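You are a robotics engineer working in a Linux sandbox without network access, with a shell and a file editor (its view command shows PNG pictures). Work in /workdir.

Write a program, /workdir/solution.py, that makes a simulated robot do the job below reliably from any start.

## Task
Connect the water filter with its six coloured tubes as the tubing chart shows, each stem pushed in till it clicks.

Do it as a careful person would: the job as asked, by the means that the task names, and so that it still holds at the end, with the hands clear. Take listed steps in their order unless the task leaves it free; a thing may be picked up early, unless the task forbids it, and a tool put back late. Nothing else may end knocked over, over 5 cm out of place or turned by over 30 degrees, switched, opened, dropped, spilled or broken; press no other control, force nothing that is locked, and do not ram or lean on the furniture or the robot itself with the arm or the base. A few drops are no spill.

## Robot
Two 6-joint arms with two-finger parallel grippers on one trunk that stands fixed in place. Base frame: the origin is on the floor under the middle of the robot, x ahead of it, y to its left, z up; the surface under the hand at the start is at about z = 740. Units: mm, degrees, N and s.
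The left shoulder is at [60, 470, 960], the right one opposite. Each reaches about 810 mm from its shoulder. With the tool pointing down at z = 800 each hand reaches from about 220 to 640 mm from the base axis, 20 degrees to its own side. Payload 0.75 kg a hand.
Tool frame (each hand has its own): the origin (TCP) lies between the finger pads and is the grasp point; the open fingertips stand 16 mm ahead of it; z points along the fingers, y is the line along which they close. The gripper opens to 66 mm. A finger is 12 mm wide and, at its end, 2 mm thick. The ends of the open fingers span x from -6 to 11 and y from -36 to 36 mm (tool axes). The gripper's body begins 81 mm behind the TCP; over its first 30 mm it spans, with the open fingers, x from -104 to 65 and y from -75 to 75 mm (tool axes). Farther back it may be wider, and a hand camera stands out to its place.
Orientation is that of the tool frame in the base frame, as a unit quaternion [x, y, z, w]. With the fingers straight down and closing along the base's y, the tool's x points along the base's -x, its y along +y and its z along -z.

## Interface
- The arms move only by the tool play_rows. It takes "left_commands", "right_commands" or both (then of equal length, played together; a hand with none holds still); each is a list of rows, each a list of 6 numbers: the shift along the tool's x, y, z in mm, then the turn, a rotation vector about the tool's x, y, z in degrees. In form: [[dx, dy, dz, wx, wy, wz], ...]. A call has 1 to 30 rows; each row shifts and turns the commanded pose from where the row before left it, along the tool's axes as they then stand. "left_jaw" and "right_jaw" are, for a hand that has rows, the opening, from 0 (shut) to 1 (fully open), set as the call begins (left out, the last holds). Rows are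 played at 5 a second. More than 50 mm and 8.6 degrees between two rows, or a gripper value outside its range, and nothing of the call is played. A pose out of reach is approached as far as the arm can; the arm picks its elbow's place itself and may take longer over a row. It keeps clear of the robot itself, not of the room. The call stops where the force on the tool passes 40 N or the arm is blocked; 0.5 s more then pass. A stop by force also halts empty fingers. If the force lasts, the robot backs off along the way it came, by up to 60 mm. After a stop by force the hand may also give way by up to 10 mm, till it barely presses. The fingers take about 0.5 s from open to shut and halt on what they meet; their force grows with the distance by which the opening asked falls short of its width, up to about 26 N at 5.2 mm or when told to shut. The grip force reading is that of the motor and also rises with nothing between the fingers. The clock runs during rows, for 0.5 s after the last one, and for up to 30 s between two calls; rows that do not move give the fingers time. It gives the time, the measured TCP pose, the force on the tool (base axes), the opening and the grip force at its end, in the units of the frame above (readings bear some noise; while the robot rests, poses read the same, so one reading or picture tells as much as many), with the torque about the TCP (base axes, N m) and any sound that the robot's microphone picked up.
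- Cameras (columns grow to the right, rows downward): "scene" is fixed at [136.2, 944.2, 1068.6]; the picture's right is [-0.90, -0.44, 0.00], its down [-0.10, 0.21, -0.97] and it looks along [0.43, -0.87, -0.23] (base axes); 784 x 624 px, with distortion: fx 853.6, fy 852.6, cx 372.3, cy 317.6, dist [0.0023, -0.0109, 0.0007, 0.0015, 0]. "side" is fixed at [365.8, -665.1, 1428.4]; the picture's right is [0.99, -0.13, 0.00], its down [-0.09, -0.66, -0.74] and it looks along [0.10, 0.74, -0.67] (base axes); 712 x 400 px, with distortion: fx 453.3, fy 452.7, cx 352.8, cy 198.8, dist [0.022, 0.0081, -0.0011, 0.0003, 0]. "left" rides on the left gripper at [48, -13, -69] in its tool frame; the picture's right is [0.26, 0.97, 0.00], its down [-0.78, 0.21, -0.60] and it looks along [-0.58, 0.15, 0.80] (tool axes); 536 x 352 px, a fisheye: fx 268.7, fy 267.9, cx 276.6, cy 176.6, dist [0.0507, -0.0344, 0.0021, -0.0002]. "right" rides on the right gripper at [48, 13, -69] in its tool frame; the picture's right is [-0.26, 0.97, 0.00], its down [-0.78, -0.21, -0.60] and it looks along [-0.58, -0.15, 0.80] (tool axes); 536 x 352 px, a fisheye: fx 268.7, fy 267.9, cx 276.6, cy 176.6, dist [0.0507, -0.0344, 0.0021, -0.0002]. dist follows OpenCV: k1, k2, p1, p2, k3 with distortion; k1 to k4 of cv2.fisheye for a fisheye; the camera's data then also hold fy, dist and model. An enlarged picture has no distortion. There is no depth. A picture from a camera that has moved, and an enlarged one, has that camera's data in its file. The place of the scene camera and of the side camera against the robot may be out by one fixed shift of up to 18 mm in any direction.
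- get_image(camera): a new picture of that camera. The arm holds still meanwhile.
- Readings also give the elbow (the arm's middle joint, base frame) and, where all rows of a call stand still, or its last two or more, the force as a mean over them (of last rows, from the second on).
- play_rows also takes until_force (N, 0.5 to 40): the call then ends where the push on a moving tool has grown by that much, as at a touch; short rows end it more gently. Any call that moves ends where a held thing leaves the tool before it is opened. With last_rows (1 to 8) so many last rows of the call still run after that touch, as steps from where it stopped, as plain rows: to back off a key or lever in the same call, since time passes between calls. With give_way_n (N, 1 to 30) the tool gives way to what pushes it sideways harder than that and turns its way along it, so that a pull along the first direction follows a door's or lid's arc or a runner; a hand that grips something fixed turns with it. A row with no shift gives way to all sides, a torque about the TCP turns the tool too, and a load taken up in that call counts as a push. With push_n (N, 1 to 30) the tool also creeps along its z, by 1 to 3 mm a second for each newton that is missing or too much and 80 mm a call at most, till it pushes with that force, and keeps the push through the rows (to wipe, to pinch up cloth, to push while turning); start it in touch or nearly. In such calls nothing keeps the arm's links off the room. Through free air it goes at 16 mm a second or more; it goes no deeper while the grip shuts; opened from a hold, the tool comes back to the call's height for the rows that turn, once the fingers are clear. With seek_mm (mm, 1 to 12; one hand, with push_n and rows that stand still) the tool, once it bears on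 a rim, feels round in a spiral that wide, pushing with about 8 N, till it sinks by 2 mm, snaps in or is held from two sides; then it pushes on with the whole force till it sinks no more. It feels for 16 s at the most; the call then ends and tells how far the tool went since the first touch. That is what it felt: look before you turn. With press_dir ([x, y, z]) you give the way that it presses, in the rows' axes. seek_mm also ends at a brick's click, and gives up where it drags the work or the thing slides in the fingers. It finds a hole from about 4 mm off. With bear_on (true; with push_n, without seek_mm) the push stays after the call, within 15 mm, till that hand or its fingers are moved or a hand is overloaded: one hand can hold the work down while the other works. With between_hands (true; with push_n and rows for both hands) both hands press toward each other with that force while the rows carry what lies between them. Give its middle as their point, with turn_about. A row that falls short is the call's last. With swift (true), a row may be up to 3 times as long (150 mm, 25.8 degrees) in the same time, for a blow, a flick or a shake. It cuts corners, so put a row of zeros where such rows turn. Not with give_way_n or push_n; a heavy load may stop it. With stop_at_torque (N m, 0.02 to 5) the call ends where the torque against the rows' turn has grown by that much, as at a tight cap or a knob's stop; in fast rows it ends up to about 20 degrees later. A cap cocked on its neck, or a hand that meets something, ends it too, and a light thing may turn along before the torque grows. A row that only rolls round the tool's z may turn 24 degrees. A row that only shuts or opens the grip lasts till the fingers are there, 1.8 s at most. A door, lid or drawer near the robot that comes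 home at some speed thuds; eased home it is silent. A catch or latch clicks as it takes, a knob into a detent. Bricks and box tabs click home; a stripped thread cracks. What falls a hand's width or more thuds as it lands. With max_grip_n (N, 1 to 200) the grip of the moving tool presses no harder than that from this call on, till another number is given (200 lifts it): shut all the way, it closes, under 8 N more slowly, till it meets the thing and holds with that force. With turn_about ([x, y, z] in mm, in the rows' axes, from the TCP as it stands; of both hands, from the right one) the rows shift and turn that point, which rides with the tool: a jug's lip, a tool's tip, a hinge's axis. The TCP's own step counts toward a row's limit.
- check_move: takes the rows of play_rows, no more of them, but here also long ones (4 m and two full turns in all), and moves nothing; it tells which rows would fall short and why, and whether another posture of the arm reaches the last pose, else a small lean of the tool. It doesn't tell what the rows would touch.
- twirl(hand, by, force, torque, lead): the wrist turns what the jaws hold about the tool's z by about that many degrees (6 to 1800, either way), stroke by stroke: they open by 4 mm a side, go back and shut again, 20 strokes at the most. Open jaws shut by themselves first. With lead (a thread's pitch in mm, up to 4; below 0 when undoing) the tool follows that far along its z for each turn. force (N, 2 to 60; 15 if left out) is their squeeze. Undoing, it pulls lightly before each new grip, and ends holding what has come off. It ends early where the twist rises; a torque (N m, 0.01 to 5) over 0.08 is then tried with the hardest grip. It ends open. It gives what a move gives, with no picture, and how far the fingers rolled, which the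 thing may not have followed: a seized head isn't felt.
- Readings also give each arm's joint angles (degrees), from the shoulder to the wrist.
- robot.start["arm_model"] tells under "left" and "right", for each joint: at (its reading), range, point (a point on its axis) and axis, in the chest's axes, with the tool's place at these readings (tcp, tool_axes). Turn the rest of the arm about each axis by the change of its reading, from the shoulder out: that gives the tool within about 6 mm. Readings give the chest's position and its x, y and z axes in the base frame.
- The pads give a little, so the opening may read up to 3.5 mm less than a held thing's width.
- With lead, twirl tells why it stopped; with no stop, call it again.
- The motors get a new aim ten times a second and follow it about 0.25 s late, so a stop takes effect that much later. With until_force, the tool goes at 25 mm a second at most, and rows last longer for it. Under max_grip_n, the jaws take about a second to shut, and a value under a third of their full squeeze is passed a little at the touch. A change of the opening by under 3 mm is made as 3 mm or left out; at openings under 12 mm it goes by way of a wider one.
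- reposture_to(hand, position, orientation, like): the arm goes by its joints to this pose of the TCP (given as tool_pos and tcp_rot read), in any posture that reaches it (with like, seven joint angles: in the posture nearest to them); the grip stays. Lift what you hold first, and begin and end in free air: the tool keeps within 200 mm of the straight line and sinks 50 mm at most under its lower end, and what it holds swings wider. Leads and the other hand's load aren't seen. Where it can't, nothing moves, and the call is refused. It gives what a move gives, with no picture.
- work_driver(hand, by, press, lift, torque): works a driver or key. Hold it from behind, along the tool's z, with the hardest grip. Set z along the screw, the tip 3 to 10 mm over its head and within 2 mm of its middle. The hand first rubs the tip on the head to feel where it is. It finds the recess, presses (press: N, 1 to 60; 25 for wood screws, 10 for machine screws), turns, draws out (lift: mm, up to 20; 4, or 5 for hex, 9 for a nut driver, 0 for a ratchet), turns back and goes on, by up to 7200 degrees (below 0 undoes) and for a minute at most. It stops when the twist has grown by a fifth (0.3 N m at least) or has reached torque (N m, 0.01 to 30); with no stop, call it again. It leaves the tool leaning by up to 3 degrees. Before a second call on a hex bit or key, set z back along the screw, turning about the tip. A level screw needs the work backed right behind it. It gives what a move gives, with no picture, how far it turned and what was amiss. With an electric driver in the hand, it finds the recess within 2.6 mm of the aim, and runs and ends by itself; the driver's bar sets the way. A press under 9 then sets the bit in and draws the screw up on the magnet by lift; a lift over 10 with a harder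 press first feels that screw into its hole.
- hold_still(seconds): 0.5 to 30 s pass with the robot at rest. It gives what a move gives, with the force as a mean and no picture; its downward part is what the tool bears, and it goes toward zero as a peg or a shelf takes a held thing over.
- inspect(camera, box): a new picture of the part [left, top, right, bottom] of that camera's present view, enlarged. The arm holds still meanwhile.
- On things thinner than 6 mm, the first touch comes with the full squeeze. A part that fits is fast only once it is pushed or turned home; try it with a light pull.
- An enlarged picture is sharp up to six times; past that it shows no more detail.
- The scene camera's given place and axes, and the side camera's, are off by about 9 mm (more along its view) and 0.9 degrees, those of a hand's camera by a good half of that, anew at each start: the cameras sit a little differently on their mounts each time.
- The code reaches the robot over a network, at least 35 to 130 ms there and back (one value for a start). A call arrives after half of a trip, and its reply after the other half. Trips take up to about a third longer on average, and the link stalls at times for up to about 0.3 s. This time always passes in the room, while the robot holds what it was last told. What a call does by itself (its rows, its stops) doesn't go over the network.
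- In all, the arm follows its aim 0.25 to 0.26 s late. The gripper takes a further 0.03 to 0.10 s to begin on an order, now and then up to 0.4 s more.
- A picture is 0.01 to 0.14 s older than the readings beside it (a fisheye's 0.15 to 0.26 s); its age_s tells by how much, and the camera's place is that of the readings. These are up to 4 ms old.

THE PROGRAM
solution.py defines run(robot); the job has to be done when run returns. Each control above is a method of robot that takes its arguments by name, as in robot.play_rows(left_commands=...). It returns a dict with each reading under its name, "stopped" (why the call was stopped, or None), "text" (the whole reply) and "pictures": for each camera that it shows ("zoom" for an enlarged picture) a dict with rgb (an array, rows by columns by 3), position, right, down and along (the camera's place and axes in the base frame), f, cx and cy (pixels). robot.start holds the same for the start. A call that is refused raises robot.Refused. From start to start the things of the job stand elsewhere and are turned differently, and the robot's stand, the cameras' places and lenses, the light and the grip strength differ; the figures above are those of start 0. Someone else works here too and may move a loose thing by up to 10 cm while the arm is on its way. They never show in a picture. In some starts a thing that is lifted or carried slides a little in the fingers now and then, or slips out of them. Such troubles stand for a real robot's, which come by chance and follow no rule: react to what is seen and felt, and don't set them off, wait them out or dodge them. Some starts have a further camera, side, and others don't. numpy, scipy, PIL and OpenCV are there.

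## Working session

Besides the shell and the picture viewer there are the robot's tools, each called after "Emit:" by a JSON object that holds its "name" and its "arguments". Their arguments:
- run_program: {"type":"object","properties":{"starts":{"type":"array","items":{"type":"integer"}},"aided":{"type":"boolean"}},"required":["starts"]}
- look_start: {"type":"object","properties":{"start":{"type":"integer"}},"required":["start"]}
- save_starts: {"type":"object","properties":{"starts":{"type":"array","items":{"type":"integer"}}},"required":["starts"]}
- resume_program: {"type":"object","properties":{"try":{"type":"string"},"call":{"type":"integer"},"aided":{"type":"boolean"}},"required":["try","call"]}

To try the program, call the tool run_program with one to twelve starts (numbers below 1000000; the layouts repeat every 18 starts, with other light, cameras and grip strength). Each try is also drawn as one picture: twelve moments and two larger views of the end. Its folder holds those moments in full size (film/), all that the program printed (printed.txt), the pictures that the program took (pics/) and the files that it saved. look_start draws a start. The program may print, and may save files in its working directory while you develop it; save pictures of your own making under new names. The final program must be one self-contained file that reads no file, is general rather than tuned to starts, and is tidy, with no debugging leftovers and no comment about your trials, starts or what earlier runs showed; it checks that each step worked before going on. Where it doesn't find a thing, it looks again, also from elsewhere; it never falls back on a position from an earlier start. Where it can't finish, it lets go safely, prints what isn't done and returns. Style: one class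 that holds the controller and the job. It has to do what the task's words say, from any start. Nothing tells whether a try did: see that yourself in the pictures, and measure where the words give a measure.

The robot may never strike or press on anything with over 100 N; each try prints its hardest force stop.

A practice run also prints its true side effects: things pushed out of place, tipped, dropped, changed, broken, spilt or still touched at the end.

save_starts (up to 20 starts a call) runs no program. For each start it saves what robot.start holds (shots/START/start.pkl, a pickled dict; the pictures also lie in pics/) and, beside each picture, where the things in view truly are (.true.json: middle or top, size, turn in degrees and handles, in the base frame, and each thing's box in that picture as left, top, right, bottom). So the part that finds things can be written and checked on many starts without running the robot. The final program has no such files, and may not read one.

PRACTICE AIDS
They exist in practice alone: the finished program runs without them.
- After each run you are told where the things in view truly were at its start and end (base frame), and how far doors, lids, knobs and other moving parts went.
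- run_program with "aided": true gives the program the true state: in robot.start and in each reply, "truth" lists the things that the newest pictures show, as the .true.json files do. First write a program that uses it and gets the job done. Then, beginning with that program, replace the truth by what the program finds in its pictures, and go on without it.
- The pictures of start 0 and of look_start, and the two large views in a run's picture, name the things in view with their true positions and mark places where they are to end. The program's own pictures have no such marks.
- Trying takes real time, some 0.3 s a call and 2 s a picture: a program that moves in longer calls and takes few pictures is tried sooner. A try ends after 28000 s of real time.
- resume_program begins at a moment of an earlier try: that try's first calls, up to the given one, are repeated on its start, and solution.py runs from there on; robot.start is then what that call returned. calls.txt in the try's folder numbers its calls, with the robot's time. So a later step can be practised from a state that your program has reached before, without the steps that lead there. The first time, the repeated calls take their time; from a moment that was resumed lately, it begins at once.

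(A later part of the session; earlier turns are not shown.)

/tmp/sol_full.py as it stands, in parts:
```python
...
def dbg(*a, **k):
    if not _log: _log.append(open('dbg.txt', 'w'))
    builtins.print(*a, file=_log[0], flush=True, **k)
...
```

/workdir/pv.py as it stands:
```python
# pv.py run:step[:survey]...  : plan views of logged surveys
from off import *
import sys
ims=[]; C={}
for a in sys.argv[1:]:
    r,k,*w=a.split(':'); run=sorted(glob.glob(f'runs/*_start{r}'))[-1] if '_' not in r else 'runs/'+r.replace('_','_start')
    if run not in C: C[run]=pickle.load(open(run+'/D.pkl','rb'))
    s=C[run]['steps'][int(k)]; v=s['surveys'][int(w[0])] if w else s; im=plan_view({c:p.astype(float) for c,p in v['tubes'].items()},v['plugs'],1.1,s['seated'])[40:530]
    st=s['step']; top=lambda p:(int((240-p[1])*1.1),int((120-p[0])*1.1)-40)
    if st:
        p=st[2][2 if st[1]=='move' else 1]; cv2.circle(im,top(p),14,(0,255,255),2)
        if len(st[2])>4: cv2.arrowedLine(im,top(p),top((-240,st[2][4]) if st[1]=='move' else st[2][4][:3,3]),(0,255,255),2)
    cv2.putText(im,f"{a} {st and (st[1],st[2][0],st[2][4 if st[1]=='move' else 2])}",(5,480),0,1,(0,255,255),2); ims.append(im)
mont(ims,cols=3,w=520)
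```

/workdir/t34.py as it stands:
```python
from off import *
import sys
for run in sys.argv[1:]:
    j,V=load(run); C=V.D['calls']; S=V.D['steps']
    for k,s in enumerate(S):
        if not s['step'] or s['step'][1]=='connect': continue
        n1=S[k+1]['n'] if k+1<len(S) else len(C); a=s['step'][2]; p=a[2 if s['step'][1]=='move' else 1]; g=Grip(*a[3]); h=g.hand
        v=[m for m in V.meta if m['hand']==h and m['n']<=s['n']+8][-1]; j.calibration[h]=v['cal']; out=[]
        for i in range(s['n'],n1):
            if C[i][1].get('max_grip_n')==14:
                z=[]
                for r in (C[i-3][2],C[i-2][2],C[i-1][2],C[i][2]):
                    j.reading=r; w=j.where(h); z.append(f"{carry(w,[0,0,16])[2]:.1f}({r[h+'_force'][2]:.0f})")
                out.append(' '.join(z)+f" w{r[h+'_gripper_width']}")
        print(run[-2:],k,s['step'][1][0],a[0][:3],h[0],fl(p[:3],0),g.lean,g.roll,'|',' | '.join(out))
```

Emit:
{"name": "run_program", "arguments": {"starts": [36,37,38,39,40,41,51,53], "aided": true}}

```text
start 36: the program ran to its end; ended at 1180 s after 717 calls; force stops 4, the hardest at 56 N; side effects: none; picture: runs/033_start36/film.png
truly, at the start (base frame, mm): red tube middle [316.0, 342.0, 746.0]; red stem plug middle [403.0, 299.0, 748.0], turned -134.0 degrees; red stem plug middle [390.0, 277.0, 748.0], turned -114.0 degrees; white tube middle [353.0, 393.0, 744.0]; white stem plug middle [423.0, 472.0, 747.0], turned -61.0 degrees; white stem plug middle [457.0, 405.0, 747.0], turned -64.0 degrees; green tube middle [376.0, 125.0, 744.0]; green stem plug middle [475.0, 93.0, 747.0], turned -127.0 degrees; green stem plug middle [434.0, 39.0, 747.0], turned -127.0 degrees; blue tube middle [318.0, 249.0, 744.0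]; blue stem plug middle [436.0, 248.0, 747.0], turned -107.0 degrees; blue stem plug middle [416.0, 183.0, 747.0], turned -107.0 degrees; black tube middle [372.0, -50.0, 744.0]; black stem plug middle [467.0, -10.0, 747.0], turned -86.0 degrees; black stem plug middle [472.0, -78.0, 747.0], turned -86.0 degrees; yellow tube middle [370.0, -295.0, 752.0]
truly, at the end (base frame, mm): red tube middle [348.0, 549.0, 744.0]; red stem plug middle [450.0, 560.0, 747.0], turned -105.0 degrees; red stem plug middle [437.0, 496.0, 747.0], turned -101.0 degrees; white tube middle [336.0, 386.0, 744.0]; white stem plug middle [393.0, 485.0, 747.0], turned -51.0 degrees; white stem plug middle [448.0, 377.0, 747.0], turned -72.0 degrees; green tube middle [293.0, 89.0, 748.0]; green stem plug middle [257.0, 170.0, 750.0], turned -157.0 degrees; green stem plug middle [323.0, 193.0, 748.0], turned 164.0 degrees; blue tube middle [322.0, 375.0, 746.0]; blue stem plug middle [416.0, 462.0, 748.0], turned -67.0 degrees; blue stem plug middle [445.0, 339.0, 747.0], turned -87.0 degrees; black tube middle [372.0, -50.0, 744.0]; black stem plug middle [467.0, -10.0, 747.0], turned -86.0 degrees; black stem plug middle [472.0, -78.0, 747.0], turned -86.0 degrees; yellow tube middle [370.0, -295.0, 752.0]
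Not done: the yellow tube is not home in port 10.
Not done: the blue tube is not home in port 9.
Not done: the blue tube is not home in port 6.
Not done: the black tube is not home in port 8.
Not done: the black tube is not home in port 7.
Not done: the green tube is not home in port 4.
Not done: the green tube is not home in port 5.
Not done: the white tube is not home in port 2.
Not done: the white tube is not home in port 3.
Not done: the red tube is not home in port 0.
Not done: the red tube is not home in port 1.
seated 0 steps 12

start 37: the program ran to its end; ended at 601 s after 397 calls; force stops 0; side effects: none; picture: runs/033_start37/film.png
truly, at the start (base frame, mm): red tube middle [429.0, 263.0, 744.0]; red stem plug middle [529.0, 289.0, 747.0], turned -94.0 degrees; red stem plug middle [524.0, 221.0, 747.0], turned -94.0 degrees; white tube middle [420.0, 362.0, 744.0]; white stem plug middle [513.0, 408.0, 747.0], turned -84.0 degrees; white stem plug middle [521.0, 340.0, 747.0], turned -83.0 degrees; green tube middle [396.0, 56.0, 744.0]; green stem plug middle [499.0, 45.0, 747.0], turned -116.0 degrees; green stem plug middle [469.0, -19.0, 747.0], turned -117.0 degrees; blue tube middle [386.0, 85.0, 748.0]; blue stem plug middle [447.0, 184.0, 747.0], turned -50.0 degrees; blue stem plug middle [487.0, 145.0, 748.0], turned -43.0 degrees; black tube middle [328.0, -101.0, 744.0]; black stem plug middle [432.0, -109.0, 747.0], turned -113.0 degrees; black stem plug middle [405.0, -171.0, 747.0], turned -113.0 degrees; yellow tube middle [416.0, -357.0, 752.0]
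truly, at the end (base frame, mm): red tube middle [387.0, 511.0, 744.0]; red stem plug middle [476.0, 571.0, 747.0], turned -76.0 degrees; red stem plug middle [490.0, 483.0, 747.0], turned -85.0 degrees; white tube middle [420.0, 362.0, 744.0]; white stem plug middle [513.0, 408.0, 747.0], turned -84.0 degrees; white stem plug middle [521.0, 340.0, 747.0], turned -83.0 degrees; green tube middle [383.0, 202.0, 744.0]; green stem plug middle [491.0, 195.0, 747.0], turned -116.0 degrees; green stem plug middle [440.0, 106.0, 747.0], turned -128.0 degrees; blue tube middle [380.0, 39.0, 744.0]; blue stem plug middle [479.0, 92.0, 747.0], turned -80.0 degrees; blue stem plug middle [496.0, 57.0, 747.0], turned -67.0 degrees; black tube middle [328.0, -101.0, 744.0]; black stem plug middle [432.0, -109.0, 747.0], turned -113.0 degrees; black stem plug middle [405.0, -171.0, 747.0], turned -113.0 degrees; yellow tube middle [416.0, -357.0, 752.0]
seated 0 steps 7

start 38: the program ran to its end; ended at 365 s after 243 calls; force stops 0; side effects: none; picture: runs/033_start38/film.png
truly, at the start (base frame, mm): red tube middle [347.0, 108.0, 744.0]; red stem plug middle [406.0, 190.0, 747.0], turned -54.0 degrees; red stem plug middle [433.0, 156.0, 747.0], turned -43.0 degrees; white tube middle [267.0, 308.0, 744.0]; white stem plug middle [371.0, 302.0, 747.0], turned -113.0 degrees; white stem plug middle [345.0, 239.0, 747.0], turned -113.0 degrees; green tube middle [323.0, -217.0, 746.0]; green stem plug middle [411.0, -164.0, 748.0], turned -78.0 degrees; green stem plug middle [427.0, -229.0, 748.0], turned -78.0 degrees; blue tube middle [328.0, -51.0, 746.0]; blue stem plug middle [410.0, 15.0, 752.0], turned 143.0 degrees; blue stem plug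 middle [429.0, -2.0, 750.0], turned 105.0 degrees; black tube middle [387.0, -162.0, 744.0]; black stem plug middle [484.0, -125.0, 747.0], turned -88.0 degrees; black stem plug middle [486.0, -193.0, 747.0], turned -88.0 degrees; yellow tube middle [372.0, -437.0, 752.0]
truly, at the end (base frame, mm): red tube middle [342.0, 420.0, 744.0]; red stem plug middle [440.0, 476.0, 747.0], turned -83.0 degrees; red stem plug middle [436.0, 354.0, 747.0], turned -104.0 degrees; white tube middle [267.0, 308.0, 744.0]; white stem plug middle [371.0, 302.0, 747.0], turned -113.0 degrees; white stem plug middle [345.0, 239.0, 747.0], turned -113.0 degrees; green tube middle [345.0, 80.0, 744.0]; green stem plug middle [443.0, 126.0, 747.0], turned -84.0 degrees; green stem plug middle [442.0, 39.0, 747.0], turned -91.0 degrees; blue tube middle [346.0, -55.0, 745.0]; blue stem plug middle [444.0, -118.0, 749.0], turned 75.0 degrees; blue stem plug middle [464.0, -61.0, 749.0], turned 71.0 degrees; black tube middle [387.0, -163.0, 744.0]; black stem plug middle [485.0, -128.0, 747.0], turned -88.0 degrees; black stem plug middle [485.0, -193.0, 747.0], turned -88.0 degrees; yellow tube middle [372.0, -437.0, 752.0]
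seated 0 steps 4

start 39: the program ran to its end; ended at 710 s after 466 calls; force stops 0; side effects: none; picture: runs/033_start39/film.png
truly, at the start (base frame, mm): red tube middle [404.0, 309.0, 754.0]; red stem plug middle [503.0, 295.0, 747.0], turned -115.0 degrees; red stem plug middle [475.0, 234.0, 747.0], turned -115.0 degrees; white tube middle [339.0, 310.0, 744.0]; white stem plug middle [412.0, 384.0, 747.0], turned -64.0 degrees; white stem plug middle [442.0, 323.0, 747.0], turned -64.0 degrees; green tube middle [393.0, 19.0, 744.0]; green stem plug middle [496.0, 23.0, 747.0], turned -107.0 degrees; green stem plug middle [478.0, -38.0, 747.0], turned -105.0 degrees; blue tube middle [342.0, 117.0, 746.0]; blue stem plug middle [425.0, 186.0, 750.0], turned 141.0 degrees; blue stem plug middle [447.0, 151.0, 747.0], turned 100.0 degrees; black tube middle [355.0, -134.0, 744.0]; black stem plug middle [458.0, -120.0, 747.0], turned -101.0 degrees; black stem plug middle [445.0, -187.0, 747.0], turned -101.0 degrees; yellow tube middle [435.0, -349.0, 752.0]
truly, at the end (base frame, mm): red tube middle [392.0, 517.0, 744.0]; red stem plug middle [484.0, 574.0, 751.0], turned -77.0 degrees; red stem plug middle [492.0, 470.0, 748.0], turned -90.0 degrees; white tube middle [394.0, 376.0, 744.0]; white stem plug middle [477.0, 445.0, 747.0], turned -71.0 degrees; white stem plug middle [500.0, 359.0, 747.0], turned -78.0 degrees; green tube middle [382.0, 207.0, 744.0]; green stem plug middle [491.0, 222.0, 747.0], turned -106.0 degrees; green stem plug middle [450.0, 114.0, 747.0], turned -124.0 degrees; blue tube middle [383.0, 30.0, 745.0]; blue stem plug middle [503.0, 21.0, 748.0], turned 104.0 degrees; blue stem plug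 middle [482.0, 98.0, 749.0], turned 107.0 degrees; black tube middle [355.0, -134.0, 744.0]; black stem plug middle [458.0, -120.0, 747.0], turned -101.0 degrees; black stem plug middle [445.0, -187.0, 747.0], turned -101.0 degrees; yellow tube middle [435.0, -349.0, 752.0]
seated 0 steps 8

start 40: the program ran to its end; ended at 603 s after 383 calls; force stops 0; side effects: none; picture: runs/033_start40/film.png
truly, at the start (base frame, mm): red tube middle [369.0, 299.0, 744.0]; red stem plug middle [474.0, 284.0, 747.0], turned -122.0 degrees; red stem plug middle [438.0, 226.0, 747.0], turned -122.0 degrees; white tube middle [304.0, 388.0, 744.0]; white stem plug middle [405.0, 413.0, 747.0], turned -96.0 degrees; white stem plug middle [398.0, 345.0, 747.0], turned -96.0 degrees; green tube middle [374.0, 55.0, 744.0]; green stem plug middle [478.0, 40.0, 747.0], turned -119.0 degrees; green stem plug middle [445.0, -19.0, 747.0], turned -119.0 degrees; blue tube middle [277.0, 139.0, 744.0]; blue stem plug middle [390.0, 176.0, 747.0], turned -89.0 degrees; blue stem plug middle [391.0, 108.0, 747.0], turned -89.0 degrees; black tube middle [334.0, -210.0, 744.0]; black stem plug middle [404.0, -134.0, 747.0], turned -62.0 degrees; black stem plug middle [436.0, -194.0, 747.0], turned -62.0 degrees; yellow tube middle [381.0, -329.0, 752.0]
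truly, at the end (base frame, mm): red tube middle [338.0, 510.0, 744.0]; red stem plug middle [437.0, 560.0, 747.0], turned -91.0 degrees; red stem plug middle [432.0, 454.0, 747.0], turned -104.0 degrees; white tube middle [303.0, 389.0, 744.0]; white stem plug middle [405.0, 413.0, 747.0], turned -95.0 degrees; white stem plug middle [396.0, 349.0, 747.0], turned -94.0 degrees; green tube middle [347.0, 253.0, 744.0]; green stem plug middle [446.0, 243.0, 747.0], turned -115.0 degrees; green stem plug middle [435.0, 212.0, 747.0], turned -100.0 degrees; blue tube middle [340.0, 60.0, 744.0]; blue stem plug middle [466.0, 97.0, 747.0], turned -95.0 degrees; blue stem plug middle [423.0, -47.0, 747.0], turned -122.0 degrees; black tube middle [334.0, -210.0, 744.0]; black stem plug middle [404.0, -134.0, 747.0], turned -62.0 degrees; black stem plug middle [436.0, -194.0, 747.0], turned -62.0 degrees; yellow tube middle [381.0, -329.0, 752.0]
seated 0 steps 7

start 41: the program ran to its end; ended at 645 s after 410 calls; force stops 1, the hardest at 45 N; side effects: none; picture: runs/033_start41/film.png
truly, at the start (base frame, mm): red tube middle [331.0, 371.0, 744.0]; red stem plug middle [431.0, 345.0, 747.0], turned -124.0 degrees; red stem plug middle [393.0, 288.0, 747.0], turned -124.0 degrees; white tube middle [248.0, 399.0, 745.0]; white stem plug middle [352.0, 435.0, 747.0], turned -89.0 degrees; white stem plug middle [339.0, 345.0, 748.0], turned -100.0 degrees; green tube middle [421.0, 85.0, 744.0]; green stem plug middle [524.0, 98.0, 747.0], turned -102.0 degrees; green stem plug middle [511.0, 31.0, 747.0], turned -102.0 degrees; blue tube middle [379.0, 123.0, 746.0]; blue stem plug middle [462.0, 203.0, 748.0], turned -60.0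 degrees; blue stem plug middle [474.0, 179.0, 748.0], turned -45.0 degrees; black tube middle [314.0, 4.0, 744.0]; black stem plug middle [413.0, 20.0, 747.0], turned -100.0 degrees; black stem plug middle [410.0, -28.0, 747.0], turned -91.0 degrees; yellow tube middle [439.0, -278.0, 752.0]
truly, at the end (base frame, mm): red tube middle [330.0, 370.0, 744.0]; red stem plug middle [431.0, 345.0, 747.0], turned -124.0 degrees; red stem plug middle [392.0, 285.0, 747.0], turned -126.0 degrees; white tube middle [248.0, 399.0, 745.0]; white stem plug middle [352.0, 435.0, 747.0], turned -89.0 degrees; white stem plug middle [339.0, 345.0, 748.0], turned -100.0 degrees; green tube middle [421.0, 85.0, 744.0]; green stem plug middle [524.0, 98.0, 747.0], turned -102.0 degrees; green stem plug middle [511.0, 31.0, 747.0], turned -102.0 degrees; blue tube middle [371.0, 205.0, 744.0]; blue stem plug middle [453.0, 295.0, 747.0], turned -60.0 degrees; blue stem plug middle [493.0, 211.0, 747.0], turned -69.0 degrees; black tube middle [394.0, -71.0, 744.0]; black stem plug middle [487.0, -104.0, 747.0], turned -130.0 degrees; black stem plug middle [461.0, -150.0, 747.0], turned -123.0 degrees; yellow tube middle [439.0, -278.0, 752.0]
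seated 0 steps 7

start 51: the program ran to its end; ended at 542 s after 342 calls; force stops 0; side effects: none; picture: runs/033_start51/film.png
truly, at the start (base frame, mm): red tube middle [424.0, 106.0, 744.0]; red stem plug middle [497.0, 174.0, 747.0], turned -60.0 degrees; red stem plug middle [531.0, 115.0, 747.0], turned -60.0 degrees; white tube middle [411.0, 264.0, 744.0]; white stem plug middle [477.0, 344.0, 747.0], turned -59.0 degrees; white stem plug middle [512.0, 286.0, 747.0], turned -59.0 degrees; green tube middle [328.0, -81.0, 744.0]; green stem plug middle [429.0, -79.0, 747.0], turned -109.0 degrees; green stem plug middle [413.0, -143.0, 747.0], turned -108.0 degrees; blue tube middle [286.0, 27.0, 746.0]; blue stem plug middle [392.0, 57.0, 750.0], turned 117.0 degrees; blue stem plug middle [394.0, 30.0, 751.0], turned 81.0 degrees; black tube middle [417.0, -296.0, 744.0]; black stem plug middle [495.0, -227.0, 747.0], turned -68.0 degrees; black stem plug middle [520.0, -290.0, 747.0], turned -68.0 degrees; yellow tube middle [430.0, -444.0, 752.0]
truly, at the end (base frame, mm): red tube middle [383.0, 403.0, 744.0]; red stem plug middle [485.0, 405.0, 747.0], turned -104.0 degrees; red stem plug middle [460.0, 321.0, 747.0], turned -111.0 degrees; white tube middle [417.0, 262.0, 744.0]; white stem plug middle [500.0, 315.0, 747.0], turned -75.0 degrees; white stem plug middle [512.0, 286.0, 747.0], turned -59.0 degrees; green tube middle [390.0, 132.0, 744.0]; green stem plug middle [468.0, 209.0, 747.0], turned -65.0 degrees; green stem plug middle [497.0, 116.0, 747.0], turned -77.0 degrees; blue tube middle [376.0, -39.0, 745.0]; blue stem plug middle [487.0, -94.0, 748.0], turned 83.0 degrees; blue stem plug middle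 [491.0, 8.0, 749.0], turned 94.0 degrees; black tube middle [417.0, -296.0, 744.0]; black stem plug middle [495.0, -227.0, 747.0], turned -68.0 degrees; black stem plug middle [520.0, -290.0, 747.0], turned -68.0 degrees; yellow tube middle [430.0, -444.0, 752.0]
seated 0 steps 6

start 53: the program ran to its end; ended at 690 s after 445 calls; force stops 0; side effects: none; picture: runs/033_start53/film.png
truly, at the start (base frame, mm): red tube middle [287.0, 203.0, 744.0]; red stem plug middle [379.0, 250.0, 747.0], turned -82.0 degrees; red stem plug middle [389.0, 183.0, 747.0], turned -82.0 degrees; white tube middle [426.0, 415.0, 744.0]; white stem plug middle [527.0, 439.0, 747.0], turned -96.0 degrees; white stem plug middle [520.0, 371.0, 747.0], turned -96.0 degrees; green tube middle [380.0, -52.0, 748.0]; green stem plug middle [455.0, 17.0, 748.0], turned -66.0 degrees; green stem plug middle [481.0, -36.0, 748.0], turned -61.0 degrees; blue tube middle [347.0, 128.0, 744.0]; blue stem plug middle [467.0, 148.0, 747.0], turned -103.0 degrees; blue stem plug middle [451.0, 81.0, 747.0], turned -103.0 degrees; black tube middle [333.0, -123.0, 745.0]; black stem plug middle [433.0, -116.0, 749.0], turned -104.0 degrees; black stem plug middle [426.0, -161.0, 747.0], turned -94.0 degrees; yellow tube middle [435.0, -350.0, 752.0]
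truly, at the end (base frame, mm): red tube middle [391.0, 525.0, 744.0]; red stem plug middle [485.0, 584.0, 747.0], turned -80.0 degrees; red stem plug middle [491.0, 477.0, 747.0], turned -94.0 degrees; white tube middle [426.0, 415.0, 744.0]; white stem plug middle [527.0, 439.0, 747.0], turned -96.0 degrees; white stem plug middle [520.0, 371.0, 747.0], turned -96.0 degrees; green tube middle [390.0, 229.0, 744.0]; green stem plug middle [466.0, 306.0, 747.0], turned -65.0 degrees; green stem plug middle [497.0, 223.0, 747.0], turned -72.0 degrees; blue tube middle [374.0, 92.0, 744.0]; blue stem plug middle [482.0, 137.0, 747.0], turned -91.0 degrees; blue stem plug middle [488.0, 86.0, 747.0], turned -83.0 degrees; black tube middle [357.0, -74.0, 744.0]; black stem plug middle [465.0, -52.0, 747.0], turned -99.0 degrees; black stem plug middle [432.0, -157.0, 747.0], turned -119.0 degrees; yellow tube middle [435.0, -350.0, 752.0]
seated 0 steps 8
```

```bash
cd /workdir; python3 sum.py runs/033_*; cat > last.sh <<'EOF'
#!/bin/bash
# last plan view of each run of a batch
a=""; for d in runs/$1_*; do k=$(grep -c "^STEP" $d/dbg.txt); a="$a $1_${d##*start}:$((k-1))"; done; python3 pv.py $a
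EOF
chmod +x last.sh; ./last.sh 033
```

```text
033_start36 0:mred135S 1:mred135S 2:mred135 3:mwhi-45 4:mblu-465S 5:mgre-45 6:mgre-45(w9.6)S 7:mgre-45 8:mgre-390 9:mwhi-45 10:mwhi-45 11:mblu-60
033_start37 0:mred135 1:mblu-465 2:mgre-150 3:mgre-150 4:mgre-150 5:mblu-345 6:yel10(nofit)
033_start38 0:mblu-300 1:mred150 2:mgre-195 3:yel10(nofit)
033_start39 0:mred135 1:mwhi0 2:mgre-120 3:mgre-135 4:mblu-345 5:mred150 6:mgre-150 7:yel10(nofit)
033_start40 0:mred135 1:mgre-120 2:mblu-300(w0.0)S 3:mblu-300(w0.0)S 4:mblu-300 5:mblu-300 6:yel10(nofit)
033_start41 0:mbla-465 1:mblu-240 2:mblu-240 3:mblu-240S 4:mblu-240 5:mblu-240 6:yel10(nofit)
033_start51 0:mred150 1:mgre-135 2:mblu-315 3:mgre-150 4:mblu-300 5:yel10(nofit)
033_start53 0:mred150 1:mgre-135 2:mblu-300 3:mgre-150(w0.0) 4:mred150 5:mgre-150 6:mred150 7:yel10(nofit)
```

View /workdir/v/m.png

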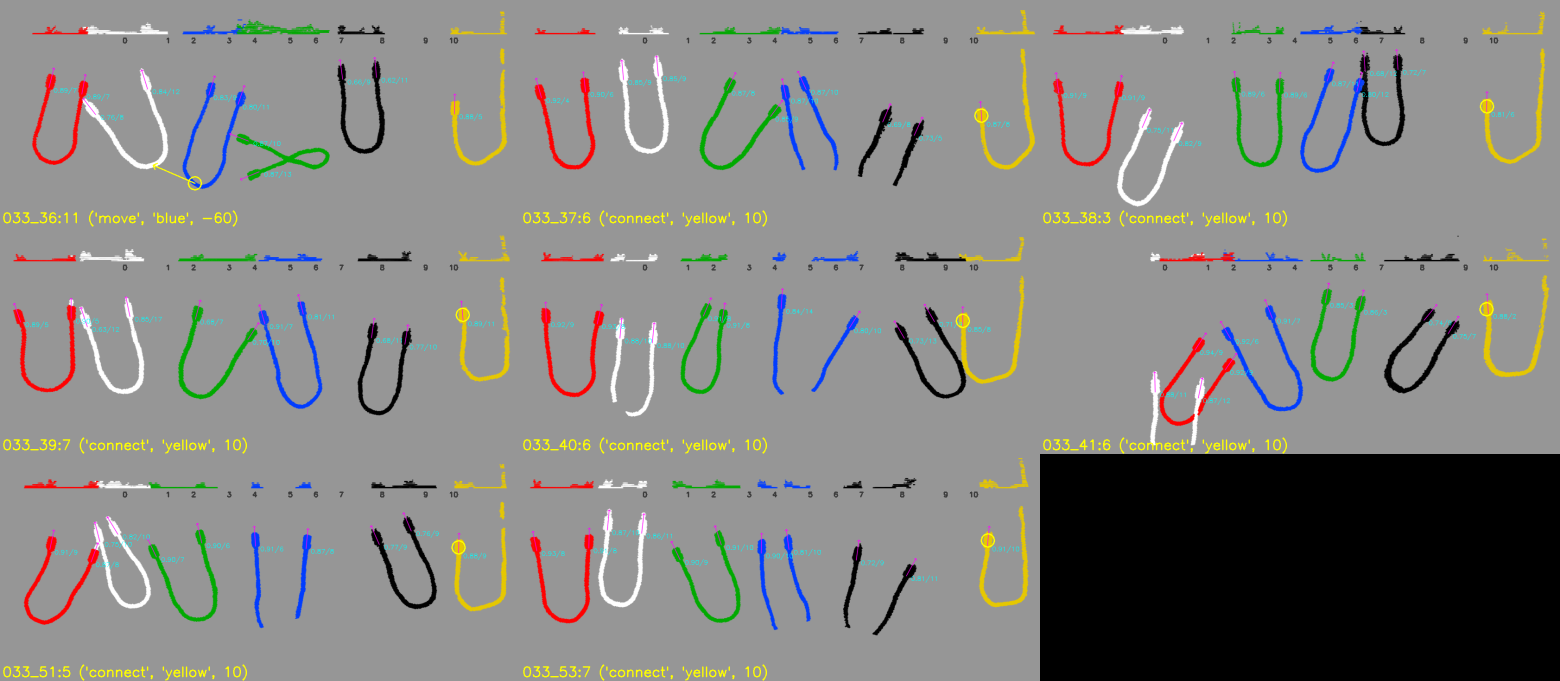

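```bash
cd /workdir; python3 t34.py runs/033_start{36,41,40} | cut -c1-150 | head -22; grep -h STOP runs/033_start{36,40,41}/dbg.txt | cut -c1-110; python3 pv.py 36:2 36:3 36:4 36:5 36:6 36:7 36:8 36:9 36:10 41:1 41:2 41:3 41:4 41:5
```

```text
36 0 m red l -263 -56 3 5 0 | 10.1(5) 2.4(6) 0.7(20) 0.9(6) w5.9
36 1 m red l -235 130 3 5 0 | 8.6(6) 3.4(6) 1.0(19) 0.9(12) w5.9
36 2 m red l -236 146 3 5 0 | 9.0(3) 3.5(6) 1.2(15) 0.9(19) w5.3
36 3 m whi l -216 -63 3 5 -15 | 12.6(5) 5.0(4) 2.7(18) 2.1(16) w5.6
36 4 m blu l -273 -140 3 30 0 | 10.7(4) 4.0(4) 3.0(20) 3.1(0) w5.3
36 5 m gre l -191 -303 3 18 -15 | 13.9(4) 7.7(5) 4.3(10) 4.0(6) w5.3
36 6 m gre l -255 -43 3 30 0 | 9.7(4) 3.9(6) 2.9(24) 3.2(-1) w9.6
36 7 m gre l -263 -47 3 5 -15 | 12.3(5) 5.6(5) 2.9(16) 2.1(10) w5.0
36 8 m gre l -273 3 34 5 -15 | 38.1(6) 32.3(5) 27.6(7) 27.3(4) w4.0
36 9 m whi l -219 -87 3 5 -15 | 12.5(5) 5.7(5) 3.1(16) 2.3(11) w5.6
36 10 m whi l -230 -12 3 5 0 | 9.9(6) 1.7(6) 0.7(19) 0.9(21) w5.3
36 11 m blu l -276 -142 3 5 -15 | 14.8(5) 6.3(4) 3.1(16) 2.6(10) w5.6
41 0 m bla r -319 -423 4 30 15 | 13.9(4) 7.3(8) 5.9(9) 5.8(7) w5.3
41 1 m blu l -260 -335 4 18 0 | 11.5(5) 4.0(5) 1.5(9) 1.3(7) w5.3
41 2 m blu l -266 -234 3 30 0 | 10.7(4) 4.6(6) 3.0(12) 2.7(11) w5.0
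41 3 m blu l -272 -244 3 30 0 | 10.0(6) 3.4(5) 2.9(15) 3.0(-0) w5.2
41 4 m blu l -273 -244 3 18 0 | 8.8(5) 3.3(6) 1.6(16) 1.4(16) w5.4
41 5 m blu l -272 -234 3 30 0 | 9.9(5) 3.3(5) 2.7(12) 2.8(10) w5.2
40 0 m red l -212 -49 3 18 0 | 11.0(5) 3.6(4) 3.1(23) 3.0(26) w6.0
40 1 m gre l -209 -303 3 30 -15 | 12.7(6) 7.6(6) 6.3(11) 5.7(8) w5.3
40 2 m blu l -321 -230 7 30 -15 | 12.9(5) 11.7(3) 10.6(4) 10.5(7) w0.2 | 16.1(4) 10.2(5) 9.7(5) 10.1(9) w0.0
40 3 m blu l -317 -218 10 30 -15 | 14.6(4) 8.6(4) 9.1(4) 10.1(8) w0.0 | 16.8(4) 8.9(4) 8.5(4) 10.3(8) w0.0
   STOP 83 stopped in row 1 (left hand): the force on the tool passed its limit at 50 N (the readings are from
   STOP 139 stopped in row 1 (left hand): the force on the tool passed its limit at 49 N (the readings are fro
   STOP 307 stopped in row 1 (left hand): the force on the tool passed its limit at 56 N (the readings are fro
   STOP 419 stopped in row 1 (left hand): the force on the tool passed its limit at 52 N (the readings are fro
   STOP 202 stopped in row 3 (left hand): the held thing left the tool; the commanded pose is now the measured
   STOP 252 stopped in row 3 (left hand): the held thing left the tool; the commanded pose is now the measured
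   STOP 251 stopped in row 1 (left hand): the force on the tool passed its limit at 45 N (the readings are fro
```

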